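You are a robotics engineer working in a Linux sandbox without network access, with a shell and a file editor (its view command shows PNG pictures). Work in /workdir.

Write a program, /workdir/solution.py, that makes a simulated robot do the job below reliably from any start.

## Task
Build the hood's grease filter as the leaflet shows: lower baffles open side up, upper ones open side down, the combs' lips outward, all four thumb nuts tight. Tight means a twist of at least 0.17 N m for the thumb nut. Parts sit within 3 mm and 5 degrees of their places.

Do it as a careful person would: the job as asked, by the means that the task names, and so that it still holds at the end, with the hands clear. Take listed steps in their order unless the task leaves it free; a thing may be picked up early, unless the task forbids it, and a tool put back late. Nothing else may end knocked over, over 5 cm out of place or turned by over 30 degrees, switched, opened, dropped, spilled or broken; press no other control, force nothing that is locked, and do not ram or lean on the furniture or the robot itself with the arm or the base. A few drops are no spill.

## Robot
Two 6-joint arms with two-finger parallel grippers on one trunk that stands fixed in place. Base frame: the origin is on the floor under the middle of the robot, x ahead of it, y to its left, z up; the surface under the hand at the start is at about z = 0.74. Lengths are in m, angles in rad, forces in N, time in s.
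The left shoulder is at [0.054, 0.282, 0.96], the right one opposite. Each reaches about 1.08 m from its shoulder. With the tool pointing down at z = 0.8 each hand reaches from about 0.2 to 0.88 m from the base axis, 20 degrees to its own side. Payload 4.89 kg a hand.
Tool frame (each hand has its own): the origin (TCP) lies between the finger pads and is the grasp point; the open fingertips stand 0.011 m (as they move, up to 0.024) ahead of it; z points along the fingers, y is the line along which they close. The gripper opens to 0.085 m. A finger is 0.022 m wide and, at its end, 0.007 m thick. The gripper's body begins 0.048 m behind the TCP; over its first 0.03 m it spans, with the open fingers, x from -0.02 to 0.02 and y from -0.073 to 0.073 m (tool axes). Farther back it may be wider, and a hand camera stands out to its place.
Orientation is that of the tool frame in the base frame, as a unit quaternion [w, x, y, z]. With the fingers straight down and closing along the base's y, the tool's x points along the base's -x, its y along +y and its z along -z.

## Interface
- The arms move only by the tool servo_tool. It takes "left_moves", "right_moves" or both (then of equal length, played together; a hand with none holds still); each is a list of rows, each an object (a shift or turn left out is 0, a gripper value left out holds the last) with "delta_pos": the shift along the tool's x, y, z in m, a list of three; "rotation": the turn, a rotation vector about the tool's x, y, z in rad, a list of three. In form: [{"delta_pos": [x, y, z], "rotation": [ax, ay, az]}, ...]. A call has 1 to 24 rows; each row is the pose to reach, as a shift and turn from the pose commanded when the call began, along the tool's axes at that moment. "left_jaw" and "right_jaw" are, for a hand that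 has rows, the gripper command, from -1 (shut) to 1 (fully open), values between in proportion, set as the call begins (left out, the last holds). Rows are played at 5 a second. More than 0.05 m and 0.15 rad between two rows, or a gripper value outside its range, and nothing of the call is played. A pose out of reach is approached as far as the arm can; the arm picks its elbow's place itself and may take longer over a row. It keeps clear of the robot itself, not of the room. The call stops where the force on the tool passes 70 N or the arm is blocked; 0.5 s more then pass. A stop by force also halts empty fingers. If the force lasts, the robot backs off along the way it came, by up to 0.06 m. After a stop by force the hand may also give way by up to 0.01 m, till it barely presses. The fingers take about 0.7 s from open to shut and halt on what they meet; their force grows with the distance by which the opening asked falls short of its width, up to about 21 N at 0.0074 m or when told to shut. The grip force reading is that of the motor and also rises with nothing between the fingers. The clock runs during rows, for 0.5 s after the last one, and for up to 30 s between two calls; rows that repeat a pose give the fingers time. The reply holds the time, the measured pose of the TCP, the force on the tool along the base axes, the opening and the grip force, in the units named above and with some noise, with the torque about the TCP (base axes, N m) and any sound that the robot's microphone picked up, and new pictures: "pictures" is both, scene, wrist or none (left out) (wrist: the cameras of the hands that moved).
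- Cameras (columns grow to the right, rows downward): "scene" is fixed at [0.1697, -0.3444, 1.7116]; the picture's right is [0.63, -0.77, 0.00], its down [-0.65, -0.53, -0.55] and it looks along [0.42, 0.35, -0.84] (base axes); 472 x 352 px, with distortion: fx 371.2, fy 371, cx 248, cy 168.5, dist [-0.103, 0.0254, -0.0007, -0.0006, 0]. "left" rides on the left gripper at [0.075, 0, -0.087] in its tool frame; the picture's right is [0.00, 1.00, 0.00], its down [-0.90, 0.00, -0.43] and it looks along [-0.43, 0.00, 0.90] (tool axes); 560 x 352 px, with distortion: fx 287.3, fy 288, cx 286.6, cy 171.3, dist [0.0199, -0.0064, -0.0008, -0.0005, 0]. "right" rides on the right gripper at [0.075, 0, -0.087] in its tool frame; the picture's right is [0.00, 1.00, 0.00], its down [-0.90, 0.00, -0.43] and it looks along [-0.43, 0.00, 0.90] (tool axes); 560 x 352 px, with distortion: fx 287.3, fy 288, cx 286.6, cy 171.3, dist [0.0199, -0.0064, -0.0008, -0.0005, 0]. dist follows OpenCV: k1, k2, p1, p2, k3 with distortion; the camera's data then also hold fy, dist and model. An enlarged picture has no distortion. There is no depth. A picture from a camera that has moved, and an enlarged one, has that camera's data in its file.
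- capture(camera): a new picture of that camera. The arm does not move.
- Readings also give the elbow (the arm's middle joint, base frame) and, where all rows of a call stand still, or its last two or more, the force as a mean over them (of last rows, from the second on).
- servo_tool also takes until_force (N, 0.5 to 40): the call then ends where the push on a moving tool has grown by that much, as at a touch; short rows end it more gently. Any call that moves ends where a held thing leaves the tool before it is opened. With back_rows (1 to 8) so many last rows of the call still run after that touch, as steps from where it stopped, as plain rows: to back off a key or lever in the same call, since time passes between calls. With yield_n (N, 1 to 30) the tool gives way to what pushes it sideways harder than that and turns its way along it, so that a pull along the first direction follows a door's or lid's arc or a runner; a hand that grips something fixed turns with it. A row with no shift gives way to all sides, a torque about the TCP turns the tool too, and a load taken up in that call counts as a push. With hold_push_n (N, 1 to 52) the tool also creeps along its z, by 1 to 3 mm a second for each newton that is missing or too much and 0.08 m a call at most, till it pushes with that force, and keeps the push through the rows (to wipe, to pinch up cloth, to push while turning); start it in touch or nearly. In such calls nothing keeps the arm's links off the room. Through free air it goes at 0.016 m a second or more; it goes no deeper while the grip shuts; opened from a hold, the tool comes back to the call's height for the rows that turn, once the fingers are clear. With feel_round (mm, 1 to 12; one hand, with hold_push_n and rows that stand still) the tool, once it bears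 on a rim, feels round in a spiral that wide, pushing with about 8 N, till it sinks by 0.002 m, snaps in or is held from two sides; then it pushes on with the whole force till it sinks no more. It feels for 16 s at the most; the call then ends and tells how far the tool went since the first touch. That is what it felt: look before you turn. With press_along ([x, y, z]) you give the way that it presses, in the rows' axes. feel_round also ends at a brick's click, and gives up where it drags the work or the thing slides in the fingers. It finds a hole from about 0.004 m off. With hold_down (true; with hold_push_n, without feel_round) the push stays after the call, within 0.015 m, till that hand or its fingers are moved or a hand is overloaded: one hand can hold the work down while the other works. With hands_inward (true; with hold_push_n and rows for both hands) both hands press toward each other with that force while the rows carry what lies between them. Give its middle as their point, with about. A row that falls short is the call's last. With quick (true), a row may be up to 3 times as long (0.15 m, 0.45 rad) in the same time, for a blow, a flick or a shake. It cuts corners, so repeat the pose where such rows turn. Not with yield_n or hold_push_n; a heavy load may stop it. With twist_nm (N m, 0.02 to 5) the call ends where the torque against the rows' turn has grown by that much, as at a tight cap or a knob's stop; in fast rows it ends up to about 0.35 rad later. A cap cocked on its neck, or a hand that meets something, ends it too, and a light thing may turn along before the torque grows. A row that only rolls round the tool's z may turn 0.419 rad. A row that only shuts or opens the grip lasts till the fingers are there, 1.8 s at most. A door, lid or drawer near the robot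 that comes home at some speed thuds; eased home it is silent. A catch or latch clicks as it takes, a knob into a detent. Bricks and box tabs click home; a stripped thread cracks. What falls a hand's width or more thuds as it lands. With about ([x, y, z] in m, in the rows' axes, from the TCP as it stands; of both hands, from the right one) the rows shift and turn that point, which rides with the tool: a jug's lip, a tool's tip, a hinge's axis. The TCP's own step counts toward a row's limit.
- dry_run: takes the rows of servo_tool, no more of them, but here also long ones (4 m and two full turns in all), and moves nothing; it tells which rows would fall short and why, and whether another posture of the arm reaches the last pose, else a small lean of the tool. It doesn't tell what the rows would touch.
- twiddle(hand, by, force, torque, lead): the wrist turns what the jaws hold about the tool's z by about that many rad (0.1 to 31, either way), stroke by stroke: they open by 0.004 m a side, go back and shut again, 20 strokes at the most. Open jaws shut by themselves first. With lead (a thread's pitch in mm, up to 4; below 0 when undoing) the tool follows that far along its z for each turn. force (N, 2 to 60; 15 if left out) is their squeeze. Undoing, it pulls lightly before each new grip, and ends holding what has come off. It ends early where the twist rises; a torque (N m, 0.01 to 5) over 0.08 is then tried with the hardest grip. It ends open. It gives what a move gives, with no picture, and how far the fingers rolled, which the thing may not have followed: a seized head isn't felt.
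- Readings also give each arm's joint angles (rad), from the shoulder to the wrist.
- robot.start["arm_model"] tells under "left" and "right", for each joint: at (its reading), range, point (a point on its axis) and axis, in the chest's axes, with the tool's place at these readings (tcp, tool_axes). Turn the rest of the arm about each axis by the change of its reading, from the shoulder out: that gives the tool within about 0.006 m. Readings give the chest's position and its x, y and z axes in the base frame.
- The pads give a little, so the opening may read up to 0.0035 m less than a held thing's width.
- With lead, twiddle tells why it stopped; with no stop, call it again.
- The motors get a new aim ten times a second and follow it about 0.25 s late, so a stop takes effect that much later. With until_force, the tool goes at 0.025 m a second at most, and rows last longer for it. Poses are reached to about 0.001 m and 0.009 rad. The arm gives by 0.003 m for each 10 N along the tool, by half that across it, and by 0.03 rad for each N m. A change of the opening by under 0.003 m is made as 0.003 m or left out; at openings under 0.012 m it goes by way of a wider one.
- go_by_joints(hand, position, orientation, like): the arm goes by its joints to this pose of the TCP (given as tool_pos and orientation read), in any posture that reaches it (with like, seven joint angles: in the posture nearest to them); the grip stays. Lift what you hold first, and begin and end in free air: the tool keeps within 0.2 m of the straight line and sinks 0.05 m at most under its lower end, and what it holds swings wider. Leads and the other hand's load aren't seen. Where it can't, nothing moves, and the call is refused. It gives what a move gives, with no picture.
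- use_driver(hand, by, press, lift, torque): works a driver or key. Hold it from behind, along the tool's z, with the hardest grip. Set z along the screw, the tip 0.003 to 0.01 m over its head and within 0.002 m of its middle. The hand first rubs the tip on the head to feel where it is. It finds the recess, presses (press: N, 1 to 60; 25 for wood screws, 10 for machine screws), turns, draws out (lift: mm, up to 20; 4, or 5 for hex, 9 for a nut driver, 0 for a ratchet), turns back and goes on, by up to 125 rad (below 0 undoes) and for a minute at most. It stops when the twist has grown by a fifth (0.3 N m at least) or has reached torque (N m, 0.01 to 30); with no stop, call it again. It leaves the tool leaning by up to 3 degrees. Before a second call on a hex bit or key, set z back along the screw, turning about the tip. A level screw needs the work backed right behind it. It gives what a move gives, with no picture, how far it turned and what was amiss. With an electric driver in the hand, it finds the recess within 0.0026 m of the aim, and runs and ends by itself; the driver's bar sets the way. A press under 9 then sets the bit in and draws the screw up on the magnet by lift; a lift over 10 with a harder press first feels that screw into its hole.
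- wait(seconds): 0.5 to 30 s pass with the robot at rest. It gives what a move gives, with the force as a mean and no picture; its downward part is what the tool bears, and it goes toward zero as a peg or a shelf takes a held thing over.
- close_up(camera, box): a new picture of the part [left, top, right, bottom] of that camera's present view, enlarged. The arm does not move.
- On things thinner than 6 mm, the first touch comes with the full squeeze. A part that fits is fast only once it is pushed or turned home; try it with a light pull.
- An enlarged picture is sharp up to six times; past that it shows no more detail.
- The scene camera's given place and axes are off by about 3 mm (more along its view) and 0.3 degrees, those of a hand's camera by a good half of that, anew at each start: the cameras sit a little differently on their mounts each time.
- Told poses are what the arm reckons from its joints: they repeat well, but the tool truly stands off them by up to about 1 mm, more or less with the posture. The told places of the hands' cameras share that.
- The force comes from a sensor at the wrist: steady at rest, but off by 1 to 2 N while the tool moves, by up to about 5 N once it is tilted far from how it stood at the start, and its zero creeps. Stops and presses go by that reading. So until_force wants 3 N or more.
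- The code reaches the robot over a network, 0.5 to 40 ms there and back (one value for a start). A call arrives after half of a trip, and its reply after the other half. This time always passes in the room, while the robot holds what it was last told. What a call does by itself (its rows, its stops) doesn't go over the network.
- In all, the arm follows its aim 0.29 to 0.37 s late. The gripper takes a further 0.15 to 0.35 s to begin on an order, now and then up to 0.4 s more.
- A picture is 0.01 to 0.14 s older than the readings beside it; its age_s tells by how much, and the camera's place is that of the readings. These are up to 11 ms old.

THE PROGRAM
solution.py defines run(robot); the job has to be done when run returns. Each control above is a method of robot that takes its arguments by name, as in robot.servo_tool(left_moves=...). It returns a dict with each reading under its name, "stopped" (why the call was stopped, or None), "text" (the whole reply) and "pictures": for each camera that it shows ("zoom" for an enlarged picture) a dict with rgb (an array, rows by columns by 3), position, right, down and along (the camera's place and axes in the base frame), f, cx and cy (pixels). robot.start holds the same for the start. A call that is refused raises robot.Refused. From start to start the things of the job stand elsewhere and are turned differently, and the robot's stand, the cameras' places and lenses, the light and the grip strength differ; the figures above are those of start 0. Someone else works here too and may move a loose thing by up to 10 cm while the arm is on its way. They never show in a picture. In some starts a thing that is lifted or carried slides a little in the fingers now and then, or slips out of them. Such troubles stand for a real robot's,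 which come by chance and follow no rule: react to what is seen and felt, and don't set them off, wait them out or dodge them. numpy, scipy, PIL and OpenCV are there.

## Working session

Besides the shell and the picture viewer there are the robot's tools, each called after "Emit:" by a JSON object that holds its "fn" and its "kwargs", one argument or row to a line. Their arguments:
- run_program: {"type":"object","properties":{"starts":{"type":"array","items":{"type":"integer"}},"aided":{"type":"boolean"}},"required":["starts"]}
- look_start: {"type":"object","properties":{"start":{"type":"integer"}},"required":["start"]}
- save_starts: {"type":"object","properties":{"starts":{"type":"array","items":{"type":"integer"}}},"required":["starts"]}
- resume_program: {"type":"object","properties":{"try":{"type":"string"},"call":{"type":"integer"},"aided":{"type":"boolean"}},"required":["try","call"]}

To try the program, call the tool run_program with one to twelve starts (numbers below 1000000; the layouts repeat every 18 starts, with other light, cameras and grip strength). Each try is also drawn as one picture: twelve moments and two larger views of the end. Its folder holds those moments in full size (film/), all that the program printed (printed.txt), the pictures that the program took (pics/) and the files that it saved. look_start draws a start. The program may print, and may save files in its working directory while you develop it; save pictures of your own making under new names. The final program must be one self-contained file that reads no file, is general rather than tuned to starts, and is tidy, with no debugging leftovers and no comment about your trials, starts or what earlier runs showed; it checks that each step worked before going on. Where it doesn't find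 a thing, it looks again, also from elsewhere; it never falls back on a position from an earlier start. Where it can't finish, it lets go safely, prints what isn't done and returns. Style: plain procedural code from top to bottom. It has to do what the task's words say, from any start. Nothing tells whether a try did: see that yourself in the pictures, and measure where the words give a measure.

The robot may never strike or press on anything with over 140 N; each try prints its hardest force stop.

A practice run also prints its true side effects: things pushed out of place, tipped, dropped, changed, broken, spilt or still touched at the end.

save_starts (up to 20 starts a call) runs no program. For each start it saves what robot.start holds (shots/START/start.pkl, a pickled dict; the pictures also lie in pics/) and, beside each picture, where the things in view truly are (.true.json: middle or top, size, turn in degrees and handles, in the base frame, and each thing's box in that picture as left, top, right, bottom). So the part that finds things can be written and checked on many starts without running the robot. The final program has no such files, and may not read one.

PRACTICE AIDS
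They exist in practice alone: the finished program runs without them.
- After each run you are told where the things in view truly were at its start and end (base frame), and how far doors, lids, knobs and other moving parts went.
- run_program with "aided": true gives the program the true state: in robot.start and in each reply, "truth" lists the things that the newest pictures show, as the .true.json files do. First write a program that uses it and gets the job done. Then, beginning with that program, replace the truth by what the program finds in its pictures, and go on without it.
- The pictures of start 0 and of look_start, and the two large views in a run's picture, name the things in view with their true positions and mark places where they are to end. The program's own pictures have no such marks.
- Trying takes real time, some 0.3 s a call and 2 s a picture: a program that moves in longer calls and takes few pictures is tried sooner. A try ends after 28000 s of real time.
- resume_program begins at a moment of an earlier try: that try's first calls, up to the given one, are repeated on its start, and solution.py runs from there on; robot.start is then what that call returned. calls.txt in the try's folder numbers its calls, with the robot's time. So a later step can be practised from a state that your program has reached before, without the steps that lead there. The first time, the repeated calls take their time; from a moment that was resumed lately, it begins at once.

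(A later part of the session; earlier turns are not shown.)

```bash
cd /workdir; ls; ls src; wc -l src/*.py; cat mk.sh; cat src/a_shapes.py src/b_vision.py
```

```text
dev.py
devlib.py
dims.py
dims2.py
ex1.py
ex2.py
ex3.py
ex4.py
ex5.py
ex6.py
ex7.py
ex8.py
frame0.pkl
lay.py
lg.sh
lib.py
meas.py
mk.sh
mont.py
o1.txt
o2.txt
o_017_start1.pkl
o_017_start8.pkl
pics
pm.py
res.py
resume_state.txt
runs
shots
solution.py
src
start0
sv.py
t_asm.py
t_baf.py
t_col.py
t_find.py
t_fit.py
t_nut.py
t_plan.py
t_show.py
t_spot.py
t_tab.py
vis0.py
a_shapes.py
b_vision.py
c_fit.py
d_move.py
e_find.py
f_job.py
  154 src/a_shapes.py
  158 src/b_vision.py
  173 src/c_fit.py
  132 src/d_move.py
  135 src/e_find.py
  293 src/f_job.py
 1045 total
#!/bin/sh
cd /workdir; cat src/*.py $@ > solution.py; python3 -c "import ast;ast.parse(open('solution.py').read())" && wc -l solution.py
"""Build the grease filter: lower baffles, combs, upper baffles, rails, handles, thumb nuts.

Parts are spotted by colour in the hand cameras and then located by fitting their edges.
Poses are 4x4 matrices. A part's x runs along its length and its z up from its underside.
Shapes are written in mm; everything else is in m, rad and N.
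"""
import cv2
import numpy as np
from numpy.linalg import inv, norm
from scipy.spatial import ConvexHull
from scipy.spatial.transform import Rotation

TABLE = 0.74
HANDS = ("left", "right")


class Trouble(Exception):
    """A step did not work; the text says what was seen or felt."""


# ---------------------------------------------------------------- poses

def rigid(rotation, position):
    pose = np.eye(4)
    pose[:3, :3], pose[:3, 3] = rotation, position
    return pose


def shift(x=0.0, y=0.0, z=0.0, roll=0.0, pitch=0.0, yaw=0.0):
    return rigid(Rotation.from_euler("xyz", [roll, pitch, yaw]).as_matrix(), [x, y, z])


def apply(pose, points):
    return np.asarray(points) @ pose[:3, :3].T + pose[:3, 3]


def as_vector(pose):
    return np.r_[pose[:3, 3], Rotation.from_matrix(pose[:3, :3]).as_rotvec()]


def as_pose(vector):
    return rigid(Rotation.from_rotvec(vector[3:]).as_matrix(), vector[:3])


def heading(pose):
    return np.arctan2(pose[1, 0], pose[0, 0])


def level(pose):
    return shift(*pose[:3, 3], yaw=heading(pose))


# The tool pointing down, with its camera on the -x side. Poses of a hand are given without it.
DOWN = shift(pitch=np.pi)
HALF_TURN = shift(yaw=np.pi)


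def tip_depth(opening):
    """How far the fingertips stand ahead of the TCP; the fingers swing on parallel links."""
    return np.sqrt(0.0575 ** 2 - (opening / 2 - 0.0055) ** 2) - 0.033


# ---------------------------------------------------------------- shapes

def prism(outline, low, high, axis):
    return np.array([np.insert(np.array(outline, float), axis, end, axis=1) for end in (low, high)]) / 1000


def box(x0, x1, y0, y1, z0, z1):
    return prism([(x0, y0), (x1, y0), (x1, y1), (x0, y1)], z0, z1, 2)


def tooth(x, y0, y1, foot, top):
    return prism([(x - 7, foot), (x + 7, foot), (x + 7, top - 4.5), (x + 4.3, top), (x - 4.3, top),
                  (x - 7, top - 4.5)], y0, y1, 1)


def mirrored(solids, axis):
    return solids + [solid * np.where(np.arange(3) == axis, -1, 1) for solid in solids]


def column(x, y, radius, low, high):
    turn = np.arange(6) * np.pi / 3
    return prism(np.c_[x + radius * np.cos(turn), y + radius * np.sin(turn)], low, high, 2)


def faces_of(solids):
    """Each convex solid as eight planes; a point is inside where it lies behind all of them."""
    faces = np.tile([0.0, 0.0, 0.0, -1.0], (len(solids), 8, 1))
    for planes, solid in zip(faces, solids):
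        found = np.unique(ConvexHull(solid.reshape(-1, 3)).equations.round(6), axis=0)
        planes[:len(found)] = found
    return faces


def heights_over(faces, points):
    return points @ faces[..., :3].transpose(0, 2, 1) + faces[:, None, :, 3]


def shape_of(solids, rings=(), posts=()):
    """Points along the edges of the solids, round level rings, and up the outlines of round posts."""
    points, ways = [np.zeros((0, 3))], [np.zeros((0, 3))]
    for low, high in solids:
        for i in range(len(low)):
            for a, b in ((low[i], low[i - 1]), (high[i], high[i - 1]), (low[i], high[i])):
                length = norm(b - a)
                count = int(length / (0.0019 if length < 0.04 else 0.005))
                points.append(a + np.outer((np.arange(count) + 0.5) / max(count, 1), b - a))
                ways.append(np.tile((b - a) / length, (count, 1)))
    points, ways = np.vstack(points), np.vstack(ways)
    faces = faces_of(list(solids) + [column(*post) for post in posts])
    across = np.cross(ways, [0.31, 0.53, 0.79])
    across /= norm(across, axis=1)[:, None]
    buried = np.zeros(len(points), int)
    for turn in np.arange(16) * np.pi / 8:
        near = points + 0.0002 * (np.cos(turn) * across + np.sin(turn) * np.cross(ways, across))
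        buried += (heights_over(faces, near) < 0).all(2).any(0)
    true_edge = (buried != 8) & (buried != 16)
    rows = [np.c_[points, ways, np.zeros(len(points))][true_edge]]
    for x, y, radius, z in rings:
        turn = np.linspace(0, 2 * np.pi, 24 if radius < 6 else 45, endpoint=False)
        rows.append([((x + radius * np.cos(t)) / 1000, (y + radius * np.sin(t)) / 1000, z / 1000,
                      -np.sin(t), np.cos(t), 0, 0) for t in turn])
    for x, y, radius, low, high in posts:
        rows.append([(x / 1000, y / 1000, z / 1000, 0, 0, 1, side * radius / 1000)
                     for z in np.arange(low + 1, high, 2) for side in (-1, 1)])
    rows = np.vstack(rows)
    return {"points": rows[:, :3], "ways": rows[:, 3:6], "bulge": rows[:, 6], "faces": faces}


STUDS = [(122, 78), (-122, -78), (122, -78), (-122, 78)]
FRAME_SIDE = ([box(-136, 136, 66.3, 89, 0, 2.5),
               prism([(89, 0), (92.5, 0), (92.5, 17.8), (90.7, 17.8), (89, 12.5)], -136, 136, 0)]
              + [tooth(x, 72, 89, 2.5, 11) for x in range(-115, 116, 46)]
              + mirrored([box(116, 133, 68, 89, 2.5, 18.5)], 0))
FRAME_END = [box(110, 133, -66.3, 66.3, 0, 2.5), box(133, 136, -89, 89, 0, 17)]
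BAFFLE_WALLS = mirrored([box(-88, 88, 13.5, 15, 0, 16)], 1)
SHAPES = {
    "frame": shape_of(mirrored(FRAME_SIDE, 1) + mirrored(FRAME_END, 0),
                      [(x, y, 2.05, 61) for x, y in STUDS], [(x, y, 3, 18.5, 59) for x, y in STUDS]),
    "lower baffle": shape_of([box(-88, 88, -13.5, 13.5, 0, 1.5)] + BAFFLE_WALLS),
    "upper baffle": shape_of([box(-88, 88, -13.5, 13.5, 14.5, 16)] + BAFFLE_WALLS),
    "comb": shape_of([box(-133, 133, -11, 11, 0, 4),
                      prism([(11, 0), (14.6, 0), (14.6, 14.8), (12.8, 14.8), (11, 9)], -133, 133, 0)]
                     + [tooth(x, -11, 11, 4, 12.2) for x in range(-92, 93, 46)]
                     + mirrored([box(107.3, 115, -11, 11, 4, 20), box(129.2, 133, -11, 11, 4, 20)], 0),
                     [(x, 0, 4, 4) for x in (-122, 122)]),
    "rail": shape_of([box(-134, 134, -11, 11, 0, 8)], [(x, 0, 4, 8) for x in (-122, 122)]),
    "handle": shape_of([box(-89, 89, -11, 11, 0, 3.8),
                        prism([(-7, 26), (7, 26), (7, 36.2), (5.2, 38), (-5.2, 38), (-7, 36.2)], -39.5, 39.5, 0)],
                       [(x, 0, 4, 3.8) for x in (-78, 78)], [(x, 0, 4, 3.8, 26) for x in (-28, 28)]),
    "nut": shape_of([], [(0, 0, 3.3, 16), (0, 0, 12.1, 16), (0, 0, 12.1, 5), (0, 0, 7, 0), (0, 0, 3.3, 0)],
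                    [(0, 0, 12.3, 5, 16), (0, 0, 7, 0, 5)]),
}


# ---------------------------------------------------------------- pictures

def gripper_faces(opening):
    """A generous hull of the gripper in the tool's frame, for what it hides from its camera."""
    w, tip = opening * 500, tip_depth(opening) * 1000
    finger = [box(-13, 13, w - 0.5, w + 10, tip - 30, tip + 1.5), box(-15, 15, w - 1, w + 20, tip - 45, tip - 16),
              box(-21, 21, w - 1, w + 36, -50, tip - 35)]
    return faces_of(mirrored(finger, 1) + [box(-22, 22, -75, 75, -80, -46)])


def view_of(picture, mount, hand_pose, opening):
    axes = Rotation.from_matrix(np.c_[picture["right"], picture["down"], picture["along"]]).as_matrix()
    told = rigid(axes, picture["position"])
    rgb = picture["rgb"].astype(np.float32)
    tone = cv2.GaussianBlur(np.sqrt(rgb * 255), (0, 0), 0.7)
    grain = float(np.median(norm(np.diff(tone, axis=1), axis=2)))
    return {"told": told, "camera": told @ mount, "rgb": rgb, "dist": picture.get("dist"),
            "focal": np.array([picture["f"], picture.get("fy", picture["f"])]),
            "centre": np.array([picture["cx"], picture["cy"]]),
            "tone": tone, "faint": max(2.5, 2.2 * grain),
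            "hand": hand_pose, "gripper": gripper_faces(opening), "holds": []}


def pixels(view, points):
    """Where points, given in the camera's frame, lie in the picture."""
    depth = np.maximum(points[..., 2], 0.001)
    x, y = points[..., 0] / depth, points[..., 1] / depth
    if view["dist"] is not None:
        k1, k2, p1, p2 = view["dist"][:4]
        r = np.minimum(x * x + y * y, 2.5)
        gain = 1 + k1 * r + k2 * r * r
        x, y = (x * gain + 2 * p1 * x * y + p2 * (r + 2 * x * x), y * gain + p1 * (r + 2 * y * y) + 2 * p2 * x * y)
    return np.stack([x, y], -1) * view["focal"] + view["centre"]


def sample(image, where, method=cv2.INTER_LINEAR):
    where = where.astype(np.float32)
    return cv2.remap(image, where[..., 0], where[..., 1], method, borderMode=cv2.BORDER_REPLICATE)


def hidden(faces, pose, points, eye, margin):
    """Which points the solids at this pose, grown by the margin, hide from the eye."""
    back = inv(pose)
    near = heights_over(faces, apply(back, points)) - margin
    far = heights_over(faces, apply(back, eye[None])) - margin
    with np.errstate(divide="ignore", invalid="ignore"):
        crossing = near / (near - far)
    enter = np.where((near > 0) & (far <= 0), crossing, 0).max(2)
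    leave = np.where((near <= 0) & (far > 0), crossing, 1).min(2)
    return ((enter < leave) & ~((near > 0) & (far > 0)).any(2)).any(0)


def in_sight(view, points):
    uv = pixels(view, apply(inv(view["camera"]), points))
    inside = ((uv > 4) & (uv < np.array(view["rgb"].shape[1::-1]) - 5)).all(1)
    inside[inside] = ~hidden(view["gripper"], view["hand"] @ DOWN, points[inside], view["camera"][:3, 3], 0)
    return inside


# ---------------------------------------------------------------- spotting by colour

GRID = 0.002
# For each kind: its colour, the height at which that shows, and the half length and width of the patch.
PATCHES = {
    "frame": ("metal", 0.010, 0.136, 0.0925),
    "lower baffle": ("metal", 0.016, 0.088, 0.015),
    "upper baffle": ("metal", 0.020, 0.088, 0.015),
    "comb": ("black", 0.027, 0.133, 0.013),
    "rail": ("metal", 0.023, 0.134, 0.011),
    "handle": ("red", 0.041, 0.040, 0.008),
    "nut": ("brass", 0.021, 0.012, 0.012),
}


def ramp(value, zero, one):
    return np.clip((value - zero) / (one - zero), 0, 1)


def colour_map(view, colour):
    """How much each pixel has this colour, judged against the wood of the bench in the same picture."""
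    red, green, blue = np.moveaxis(np.log(cv2.GaussianBlur(view["rgb"], (0, 0), 0.8) + 12), 2, 0)
    lit = green >= np.median(green) - 0.3
    wood = lit & (red - blue >= np.percentile((red - blue)[lit], 35))
    redder, yellower, lighter = (tint - np.percentile(tint[wood], 35) for tint in (red - green, green - blue, green))
    grey = ramp(redder + yellower, -0.08, -0.18)
    if colour == "metal":
        return np.maximum(grey * ramp(lighter, -0.8, -0.45), ramp(lighter, 0.15, 0.3) * ramp(yellower, 0.1, 0.02))
    if colour == "black":
        return ramp(redder + yellower, 0.1, -0.1) * ramp(lighter, -0.25, -0.5)
    if colour == "red":
        return ramp(redder, 0.25, 0.5) * ramp(yellower, 0.2, 0.05)
    return ramp(yellower + 1.2 * np.maximum(lighter, 0), 0.25, 0.45) * ramp(redder, 0.45, 0.3)


def plan_view(views, colour, height, middle, size):
    """The colour's map as seen from straight above, and how well each cell of it is seen."""
    steps = (np.arange(size) - (size - 1) / 2) * GRID
    cells = np.stack(np.broadcast_arrays(middle[0] + steps[None], middle[1] + steps[:, None], TABLE + height), -1)
    total, weights = np.zeros((2, size, size), np.float32)
    for view in views:
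        coarse = cells[1::3, 1::3]
        seen = in_sight(view, coarse.reshape(-1, 3)).reshape(coarse.shape[:2]).astype(np.float32)
        seen = cv2.resize(cv2.erode(seen, np.ones((3, 3))), (size, size))
        ray = cells - view["camera"][:3, 3]
        weight = seen * (ray[..., 2] / norm(ray, axis=2)) ** 12
        total += weight * sample(colour_map(view, colour), pixels(view, apply(inv(view["camera"]), cells)))
        weights += weight
    return np.where(weights > 1e-6, total / (weights + 1e-9), 0.4).astype(np.float32), cells


def patch_mean(image, x, y, half_x, half_y):
    """At each cell, the image's mean over a rectangle whose middle lies at (x, y) from that cell."""
    mean = cv2.blur(image, (2 * round(half_x / GRID) + 1, 2 * round(half_y / GRID) + 1))
    return np.roll(mean, (-round(y / GRID), -round(x / GRID)), (0, 1))


def patch_score(image, kind):
    _, _, length, width = PATCHES[kind]
    if kind == "frame":
        bands = [patch_mean(image, 0, s * (width - 0.012), length, 0.010) for s in (-1, 1)]
        bands += [patch_mean(image, s * (length - 0.012), 0, 0.010, width) for s in (-1, 1)]
    else:
        bands = [patch_mean(image, s * length * 2 / 3, 0, length / 3 - 0.001, width - 0.002) for s in (-1, 0, 1)]
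    sides = [patch_mean(image, 0, s * (width + 0.005), length, 0.003) for s in (-1, 1)]
    ends = [patch_mean(image, s * (length + 0.007), 0, 0.005, width) for s in (-1, 1)]
    return (np.min(bands, 0) + np.mean(bands, 0)) / 2 - 0.4 * sum(sides) - 0.3 * sum(ends)


def covers(kind, pose, points, margin):
    """Which points lie over or under the thing, or within the margin of it."""
    half = np.abs(SHAPES[kind]["points"][:, :2]).max(0)
    return (np.abs(apply(inv(level(pose)), points)[..., :2]) < half + margin).all(-1)


def spot(views, kind, middle, radius, count, taken=()):
    """Up to count rough poses of this kind near the middle, best first; the taken places are passed over."""
    colour, height, length, width = PATCHES[kind]
    size = 6 * int((radius + length + 0.03) / GRID / 3)
    image, cells = plan_view(views, colour, height, middle, size)
    best, best_turn = np.full((size, size), -1.0, np.float32), np.zeros((size, size))
    for degrees in range(0, 1 if kind == "nut" else 180, 3):
        turn = cv2.getRotationMatrix2D(((size - 1) / 2, (size - 1) / 2), degrees, 1)
        score = patch_score(cv2.warpAffine(image, turn, (size, size)), kind).astype(np.float32)
        score = cv2.warpAffine(score, turn, (size, size), flags=cv2.INTER_LINEAR | cv2.WARP_INVERSE_MAP)
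        best_turn[score > best] = np.radians(degrees)
        best = np.maximum(best, score)
    best[norm(cells[..., :2] - middle[:2], axis=2) > radius] = -1
    for other, pose in taken:
        best[covers(other, pose, cells, 0.005)] = -1
    found = []
    while len(found) < count and best.max() > 0.25:
        cell = np.unravel_index(best.argmax(), best.shape)
        pose = shift(*cells[cell], yaw=best_turn[cell])
        found.append((float(best[cell]), pose))
        best[covers(kind, pose, cells, 0.01)] = -1
    return found
```

```bash
cd /workdir; cat src/c_fit.py src/d_move.py
```

```text
# ---------------------------------------------------------------- fitting edges

DIRECTIONS = 12


def edge_distances(view):
    """For each direction of an edge's normal, every pixel's distance from the nearest such edge."""
    if "distances" not in view:
        dx, dy = (cv2.Sobel(view["tone"], cv2.CV_32F, *order) / 8 for order in ((1, 0), (0, 1)))
        xx, xy, yy = (dx * dx).sum(2), (dx * dy).sum(2), (dy * dy).sum(2)
        angle = np.arctan2(2 * xy, xx - yy) / 2
        strength = np.sqrt((xx + yy + np.hypot(xx - yy, 2 * xy)) / 2)
        slopes = [(16 * strength * part(angle)).astype(np.int16) for part in (np.cos, np.sin)]
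        edges = cv2.Canny(*slopes, 16 * view["faint"], 24 * view["faint"], L2gradient=True) > 0
        view["distances"] = np.array([
            cv2.distanceTransform((~edges | (np.cos(2 * (angle - normal)) < 0.83)).astype(np.uint8), cv2.DIST_L2, 3)
            for normal in np.arange(DIRECTIONS) * np.pi / DIRECTIONS]).astype(np.float16)
    return view["distances"]


def outline(view, kind, pose, others):
    """The points of a shape that show in the view, in its own frame, and the edges' normals in the picture."""
    shape, eye = SHAPES[kind], view["camera"][:3, 3]
    own_eye = apply(inv(pose), eye)
    aside = np.cross(shape["ways"], own_eye - shape["points"])
    points = shape["points"] + shape["bulge"][:, None] * aside / norm(aside, axis=1)[:, None]
    seen = np.flatnonzero(in_sight(view, apply(pose, points)))
    seen = seen[~hidden(shape["faces"], np.eye(4), points[seen], own_eye, -0.0001)]
    for other, other_pose in [*others, *view["holds"]]:
        seen = seen[~hidden(SHAPES[other]["faces"], other_pose, apply(pose, points[seen]), eye, 0.001)]
    points, ways = points[seen], shape["ways"][seen]
    inward = inv(view["camera"]) @ pose
    along = pixels(view, apply(inward, points + 0.0001 * ways)) - pixels(view, apply(inward, points))
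    length = norm(along, axis=1)
    broadside = length * norm(apply(inward, points), axis=1) > 0.00003 * view["focal"][0]
    return points[broadside], (along[:, ::-1] * (-1, 1) / (length[:, None] + 1e-9))[broadside]


def edge_offsets(view, where, normals, reach):
    """How far along its normal the picture's edge lies from each point, and how clear that edge is."""
    steps = np.arange(-reach - 1.5, reach + 1.51, 0.5)
    lines = where[:, None] + steps[:, None] * normals[:, None]
    along = (normals[:, ::-1] * (-1, 1))[:, None]
    profile = sum(sample(view["tone"], lines + side * along, cv2.INTER_CUBIC) for side in (-1, 0, 1)) / 3
    slope = norm(profile[:, 2:] - profile[:, :-2], axis=2)
    before, here, after = slope[:, :-2], slope[:, 1:-1], slope[:, 2:]
    peaks = (here > before) & (here >= after) & (here > view["faint"])
    merit = peaks * np.sqrt(np.minimum(here, 40)) * np.exp(-0.5 * (steps[2:-2] / (0.6 * reach)) ** 2)
    best = np.arange(len(where)), merit.argmax(1)
    offsets = steps[2:-2][best[1]] + 0.25 * (before - after)[best] / ((before - 2 * here + after)[best] - 1e-6)
    return np.where(peaks[best], offsets, reach), peaks[best] * np.minimum(here[best] / (4 * view["faint"]), 1)


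def refine(views, kind, pose, guess, spread, others=(), mount_spread=None):
    """Pull the shape onto the edges near it; the guess and its spread hold what the edges leave open.

    Returns the pose, the share of its edges that the pictures bear out, and a correction of the camera's mount.
    """
    spread = np.r_[spread, [] if mount_spread is None else mount_spread]
    state = np.r_[as_vector(inv(guess) @ pose), np.zeros(len(spread) - 6)]

    def poses_of(state):
        return guess @ as_pose(state[:6]), as_pose(state[6:]) if len(state) > 6 else np.eye(4)

    def project(view, points, state):
        pose, mount = poses_of(state)
        return pixels(view, apply(inv(view["camera"] @ mount) @ pose, points))

    support = 0.0
    for reach in ((6, 5, 4, 3) if len(state) > 6 else ()) + (3, 2, 2, 1.5):
        if reach >= 3:
            outlines = [(view, *outline(view, kind, poses_of(state)[0], others)) for view in views]
            outlines = [entry for entry in outlines if len(entry[1]) > 10]
        if not outlines:
            return pose, 0.0, np.eye(4)
        slopes, offsets, weights = [], [], []
        for view, points, normals in outlines:
            where = project(view, points, state)
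            offset, clear = edge_offsets(view, where, normals, reach)
            slopes.append(np.transpose([((project(view, points, state + step) - where) * normals).sum(1) / 1e-5
                                        for step in np.eye(len(state)) * 1e-5]) * spread)
            offsets.append(offset)
            weights.append(clear)
        slopes, offsets, weights = np.vstack(slopes), np.concatenate(offsets), np.concatenate(weights)
        change = np.zeros(len(state))
        for _ in range(4):
            trust = weights / (1 + ((offsets - slopes @ change) / (0.3 * reach)) ** 2)
            change = np.linalg.solve(slopes.T * trust @ slopes + np.eye(len(state)),
                                     slopes.T @ (trust * offsets) - state / spread)
        state = state + change * spread
        support = float(np.mean(np.sqrt(weights) * np.exp(-0.5 * ((offsets - slopes @ change) / 0.7) ** 2)))
    pose, mount = poses_of(state)
    return pose, support, mount


def locate(views, kind, guess, spread, others=()):
    """Search round the guess for the pose whose edges lie best on the pictures'; returns it and its support."""
    random = np.random.default_rng(0)
    spread = np.array(spread)
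    outlines = [(view, *outline(view, kind, guess, others)) for view in views]
    outlines = [entry for entry in outlines if len(entry[1]) > 10]
    if not outlines:
        return guess, 0.0
    thinning = 1 + sum(len(points) for _, points, _ in outlines) // 350
    tries = random.normal(size=(1200, 6)) * np.linspace(0, 1.2, 1200)[:, None]
    for width in (4, 3, 2.4, 1.9, 1.5, 1.2, 1.0):
        steps = tries * spread
        turns = Rotation.from_rotvec(steps[:, 3:]).as_matrix()
        matches = []
        for view, points, normals in outlines:
            points, normals = points[::thinning], normals[::thinning]
            moved = points @ turns.transpose(0, 2, 1) + steps[:, None, :3]
            u, v = np.moveaxis(np.rint(pixels(view, apply(inv(view["camera"]) @ guess, moved))).astype(int), 2, 0)
            way = np.rint(np.arctan2(normals[:, 1], normals[:, 0]) * DIRECTIONS / np.pi).astype(int) % DIRECTIONS
            distances = edge_distances(view)
            found = distances[way, v.clip(0, distances.shape[1] - 1), u.clip(0, distances.shape[2] - 1)]
            matches.append(1 / (1 + (found.astype(np.float32) / width) ** 2))
        merit = np.hstack(matches).mean(1) - 0.002 * (tries ** 2).sum(1)
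        best = tries[np.argsort(-merit)[:40]]
        a, b, c = best[random.integers(40, size=(3, 400))]
        tries = np.vstack([best, a + 0.3 * (b - c) + random.normal(size=(400, 6)) * 0.02 * width ** 2])
    return refine(views, kind, guess @ as_pose(best[0] * spread), guess, spread, others)[:2]


# How far a guess may be off: along x, y and z, then about them.
LYING = (0.004, 0.004, 0.005, 0.04, 0.04, 0.03)
SLID = (0.004, 0.004, 0.0003, 0.0005, 0.0005, 0.015)
GRIPPED = (0.004, 0.0005, 0.002, 0.008, 0.04, 0.004)
SEATED = (0.001, 0.001, 0.001, 0.01, 0.01, 0.01)
NUT_MIDDLE = shift(z=0.0105)


def streaks(view, pose):
    """The clearest lengthwise edge within a baffle's outline: its back has none, its inside has."""
    x, y = np.meshgrid(np.linspace(-0.08, 0.08, 40), np.linspace(-0.0115, 0.0115, 13))
    points = apply(pose, np.dstack([x, y, np.full_like(x, 0.016)]))
    tone = sample(view["tone"], pixels(view, apply(inv(view["camera"]), points)))
    return np.median(norm(np.diff(tone, axis=0), axis=2) * in_sight(view, points[6]), axis=1).max()


def edge_length(view, kind, pose, others):
    """How much of the shape's edges shows, counting those that fall on each other once."""
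    points, normals = outline(view, kind, pose, others)
    where = pixels(view, apply(inv(view["camera"]) @ pose, points))
    apart = where[:, None] - where
    return (1 / ((np.abs((apart * normals).sum(2)) < 1) & (norm(apart, axis=2) < 9)).sum(0)).sum()


def best_of(views, kind, guesses, spread=LYING, others=()):
    """Of the fits from several guesses, the one that explains most."""
    fits = [locate(views, kind, guess, spread, others) for guess in guesses]
    return max(fits, key=lambda fit: (fit[1] - 0.4) * (
        sum(edge_length(view, kind, fit[0], others) for view in views) if fit[1] > 0.4 else 1))


def examine(views, kind, guess):
    """Fit a loose part in each way that it may lie. Returns its kind, pose and support."""
    if kind == "nut":
        middle = shift(*(guess @ NUT_MIDDLE)[:3, 3])
        leans = [(0, 0), (np.pi, 0)] + [(tilt, turn * np.pi / 4) for tilt in (0.76, np.pi / 2) for turn in range(8)]
        guesses = [middle @ shift(pitch=tilt, yaw=yaw) @ inv(NUT_MIDDLE) for tilt, yaw in leans]
        return kind, *best_of(views, kind, guesses, (0.004, 0.004, 0.004, 0.1, 0.1, 0.001))
    guesses = [guess, level(guess)]
    if kind == "comb":
        guesses += [pose @ shift(y=0.0036) @ HALF_TURN for pose in guesses]
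    if "baffle" in kind:
        middle = level(guess @ shift(z=0.008))
        guesses = [middle @ shift(roll=roll) @ shift(z=-0.008) for roll in (0, -0.4, 0.4)]
        pose, _ = locate(views, "upper baffle", guesses[0], LYING)
        kind = "lower baffle" if max(streaks(view, pose) for view in views) > 8 else "upper baffle"
    return kind, *best_of(views, kind, guesses)


# ---------------------------------------------------------------- moving

WIDE = 0.085
REACH = 0.89
WRIST_TURN = 2.2


def noted(job, reply):
    job["now"].update(reply)
    return reply


def hand_pose(job, hand):
    w, x, y, z = job["now"][hand + "_orientation"]
    return rigid(Rotation.from_quat([x, y, z, w]).as_matrix(), job["now"][hand + "_tool_pos"]) @ DOWN


def opening(job, hand):
    return job["now"][hand + "_grip_width"]


def raised(pose, by):
    return shift(z=by) @ pose


def stretch(job, hand, pose):
    """How far the pose lies from the arm's upright axis."""
    return norm(pose[:2, 3] - job["bases"][hand])


def drawn_in(job, hand, pose, limit):
    """The pose, moved toward the arm's base as far as it lies beyond the limit."""
    distance = stretch(job, hand, pose)
    return shift(*(job["bases"][hand] - pose[:2, 3]) * max(0, 1 - limit / distance)) @ pose


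def play(job, hand, poses, gap=None, **options):
    """One call through these poses of the hand; returns why it stopped, if it did."""
    back = inv(hand_pose(job, hand) @ DOWN)
    steps = [as_vector(back @ pose @ DOWN).tolist() for pose in poses]
    options[hand + "_moves"] = [{"delta_pos": step[:3], "rotation": step[3:]} for step in steps]
    if gap is not None:
        options[hand + "_jaw"] = float(np.clip(2 * gap / WIDE - 1, -1, 1))
    return noted(job, job["robot"].servo_tool(**options))["stopped"]


def line(start, end, step):
    """Poses from start to end. The wrist never turns through the backward heading, where its joint ends."""
    lean = inv(level(start)) @ start
    lean_change = as_vector(inv(lean) @ inv(level(end)) @ end)
    way, turn = end[:3, 3] - start[:3, 3], heading(end) - heading(start)
    count = max(1, int(np.ceil(max(norm(way) / step, (abs(turn) + norm(lean_change)) / 0.14))))
    return [shift(*(start[:3, 3] + part * way), yaw=heading(start) + part * turn) @ lean @ as_pose(part * lean_change)
            for part in np.arange(1, count + 1) / count]


def glide(job, hand, goals, step, gap=None, **options):
    """Move through the goals on straight lines and come to rest; returns why it stopped, if it did."""
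    poses = [hand_pose(job, hand)]
    for goal in goals:
        poses += line(poses[-1], goal, step)
    for first in range(1, len(poses), 23):
        rows = poses[first:first + 23]
        stopped = play(job, hand, rows + rows[-1:], gap, **options)
        if stopped:
            return stopped
    return None


def move(job, hand, *goals, step=0.04, gap=None):
    stopped = glide(job, hand, goals, step, gap)
    if stopped:
        raise Trouble(f"the {hand} arm {stopped}")


def lower(job, hand, goal, force=5, step=0.003):
    """Go to the goal or to a touch before it; returns how far above the goal the hand ended."""
    glide(job, hand, [goal], step, until_force=force)
    return hand_pose(job, hand)[2, 3] - goal[2, 3]


def set_jaw(job, hand, gap):
    play(job, hand, [hand_pose(job, hand)] * 4, gap)


def settle_at(job, hand, goal):
    """Work off the arm's small stopping error."""
    for _ in range(4):
        error = as_vector(inv(hand_pose(job, hand)) @ goal)
        if norm(error[:2]) < 0.0003 and abs(error[2]) < 0.0007 and norm(error[3:]) < 0.003:
            break
        move(job, hand, goal)


def route(job, hand, goal):
    """Straight up till the fingers and what they hold clear the filter, across, and straight down to the goal."""
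    start = hand_pose(job, hand)
    height = TABLE + 0.14
    if hand in job["held"]:
        kind, held = job["held"][hand]
        tallest = 0.085 if any(other == "handle" for other, _ in job["placed"]) else 0.061
        height = TABLE + tallest + 0.02 - apply(held, SHAPES[kind]["points"])[:, 2].min()
    if norm(goal[:2, 3] - start[:2, 3]) < 0.02 and abs(heading(goal) - heading(start)) < 0.1:
        return [goal] if goal[2, 3] > start[2, 3] - 0.005 else [raised(goal, start[2, 3] - goal[2, 3]), goal]
    return [raised(start, max(0, height - start[2, 3])), raised(goal, max(0, height - goal[2, 3])), goal]


def park(job, hand):
    home = shift(0.42, 0.52 if hand == "left" else -0.52, TABLE + 0.34)
    if norm(hand_pose(job, hand) - home) > 0.03:
        move(job, hand, *route(job, hand, home))


def travel(job, hand, goal, gap=None):
    park(job, HANDS[hand == "left"])
    move(job, hand, *route(job, hand, goal), gap=gap)


def take_view(job, hand, area=None):
    robot = job["robot"]
    reply = robot.close_up(camera=hand, box=area) if area else robot.capture(camera=hand)
    picture = reply["pictures"]["zoom" if area else hand]
    return view_of(picture, job["mount"][hand], hand_pose(job, hand), opening(job, hand))


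def view_from(job, hand, point, height, yaw=0.0, lean=0.0, area=None):
    """A picture from this height over the point, which then shows a little above the picture's middle."""
    camera = shift(*point, yaw=yaw) @ shift(-height * np.tan(0.24 - lean), 0, height, pitch=lean)
    travel(job, hand, drawn_in(job, hand, camera @ shift(0.075, 0, -0.087), REACH - 0.03), WIDE)
    return take_view(job, hand, area)
```

```bash
cd /workdir; cat src/e_find.py
```

```text
# ---------------------------------------------------------------- finding the things

# The leaflet's steps in their order, with each part's place in the frame.
PLACES = {
    "lower baffle": [shift(x, 0, 0.0025, yaw=np.pi / 2) for x in (-0.092, -0.046, 0, 0.046, 0.092)],
    "comb": [turn @ shift(0, 0.078, 0.0185) for turn in (np.eye(4), HALF_TURN)],
    "upper baffle": [shift(x, 0, 0.0225, yaw=np.pi / 2) for x in (-0.069, -0.023, 0.023, 0.069)],
    "rail": [shift(0, y, 0.0385) for y in (-0.078, 0.078)],
    "handle": [shift(x, 0, 0.0465, yaw=np.pi / 2) for x in (-0.122, 0.122)],
    "nut": [shift(x / 1000, y / 1000, 0.0503) for x, y in STUDS],
}
BENCH_MIDDLE, BENCH_RADIUS = np.array([0.62, 0.13]), 0.75


def built(job):
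    return [(kind, job["frame"] @ PLACES[kind][number]) for kind, number in job["placed"]]


def known(job):
    return [("frame", job["frame"])] + built(job) + job["loose"]


def free_places(job, kind):
    return [number for number in range(len(PLACES[kind])) if (kind, number) not in job["placed"]]


def nearer_hand(job, pose):
    return min(HANDS, key=lambda hand: stretch(job, hand, pose))


def crosswise(pose):
    """The hand's heading at which the thing lies across its camera's picture."""
    return np.arctan(np.tan(heading(pose) + np.pi / 2))


def survey(job):
    """Each hand's pictures of its half of the bench."""
    rows = (0.44, 0.62, 0.80)
    return {hand: [view_from(job, hand, (x, y, TABLE), 0.42, lean=0.2)
                   for y, xs in ((outer, rows), (inner, rows[::-1])) for x in xs]
            for hand, outer, inner in (("right", -0.38, -0.08), ("left", 0.58, 0.22))}


def best_views(views, kind, pose, count):
    """The views that show most of the thing, most nearly from above."""
    points = apply(pose, SHAPES[kind]["points"][::7])
    return sorted(views, key=lambda view: -in_sight(view, points).mean()
                  / norm(view["camera"][:3, 3] - pose[:3, 3]))[:count]


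def find_frame(views):
    fits = []
    for _, pose in spot(views, "frame", BENCH_MIDDLE, BENCH_RADIUS, 3):
        pose[2, 3] = TABLE
        fits.append(locate(best_views(views, "frame", pose, 1), "frame", pose, (0.005, 0.005, 0.002, 0.004, 0.004, 0.03)))
    pose, support = max(fits, key=lambda fit: fit[1], default=(None, 0))
    return pose if support > 0.45 else None


def calibrate(job, hand, views):
    """Find how the hand's camera truly sits, from pictures of the frame taken from several sides."""
    point = drawn_in(job, hand, job["frame"], 0.78)[:3, 3]
    close = [view_from(job, hand, point, 0.26, yaw, lean) for yaw, lean in ((-1.5, 0), (0, -0.3), (0, 0.5), (1.5, 0))]
    guess = level(locate(close, "frame", job["frame"], SLID)[0])
    guess[2, 3] = TABLE
    pose, support, mount = refine(views + close, "frame", guess, guess, SLID, (), [0.002] * 3 + [0.004] * 3)
    if support > 0.45:
        job["frame"], job["mount"][hand] = pose, job["mount"][hand] @ mount
        for view in views:
            view["camera"] = view["camera"] @ mount
    return support > 0.45


def missing(job, kind):
    return len(free_places(job, kind)) - sum(other == kind for other, _ in job["loose"])


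def take_stock(job, views, middle=BENCH_MIDDLE, radius=BENCH_RADIUS):
    """Add to the list of loose parts those that are missing from it and show in these views."""
    for kinds in (["comb"], ["handle"], ["rail"], ["lower baffle", "upper baffle"], ["nut"]):
        count = sum(missing(job, kind) for kind in kinds)
        fits = []
        for score, pose in spot(views, kinds[0], middle, radius, count + 3, known(job)) if count else []:
            pose[2, 3] = TABLE + (0.014 if kinds[0] in ("comb", "rail") else 0.006)
            kind, pose, support = examine(best_views(views, kinds[0], pose, 3), kinds[0], pose)
            fits.append((score + 2 * support, kind, pose))
        for merit, kind, pose in sorted(fits, key=lambda fit: -fit[0]):
            if merit > 1.5 and missing(job, kind):
                job["loose"].append((kind, pose))


def bare_places(views):
    """Places on the bare bench between the arms that have room for any part, the handiest first."""
    middle = np.array([0.42, 0.03])
    maps = [plan_view(views, colour, 0, middle, 360) for colour in ("metal", "black", "red", "brass")]
    clutter = patch_mean(cv2.erode(np.max([image for image, _ in maps], 0), np.ones((5, 5))), 0, 0, 0.07, 0.17)
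    cells = maps[0][1][90:270:10, 90:270:10].reshape(-1, 3)
    cost = clutter[90:270:10, 90:270:10].ravel() + 0.1 * norm(cells[:, :2] - middle, axis=1)
    return cells[np.argsort(cost)[:60]]


def start_looking(job):
    views = survey(job)
    job["frame"] = find_frame(views["left"] + views["right"])
    if job["frame"] is None:
        raise Trouble("the frame was not found")
    for hand in HANDS:
        if not calibrate(job, hand, views[hand]):
            raise Trouble(f"the {hand} camera's pictures of the frame did not agree")
    take_stock(job, views["left"] + views["right"])
    job["bare"] = bare_places(views["left"] + views["right"])


def search_near(job, pose):
    hand = nearer_hand(job, pose)
    views = [view_from(job, hand, (pose[0, 3] + ahead, pose[1, 3], TABLE), 0.36, lean=0.2) for ahead in (-0.07, 0.07)]
    take_stock(job, views, pose[:2, 3], 0.16)


def search_bench(job):
    views = survey(job)
    job["loose"] = []
    take_stock(job, views["left"] + views["right"])


def look_closely(job, hand, kind, pose):
    """A fresh fit of a loose part from close by, or None if it is not there any more."""
    if kind == "nut":
        views = [view_from(job, hand, pose[:3, 3], 0.2, 0, lean, [200, 60, 370, 167]) for lean in (-0.45, 0)]
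    else:
        views = [view_from(job, hand, pose[:3, 3], 0.22, crosswise(pose), lean) for lean in (-0.35, 0)]
    seen, pose, support = examine(views, kind, pose)
    return pose if seen == kind and support > 0.45 else None
```

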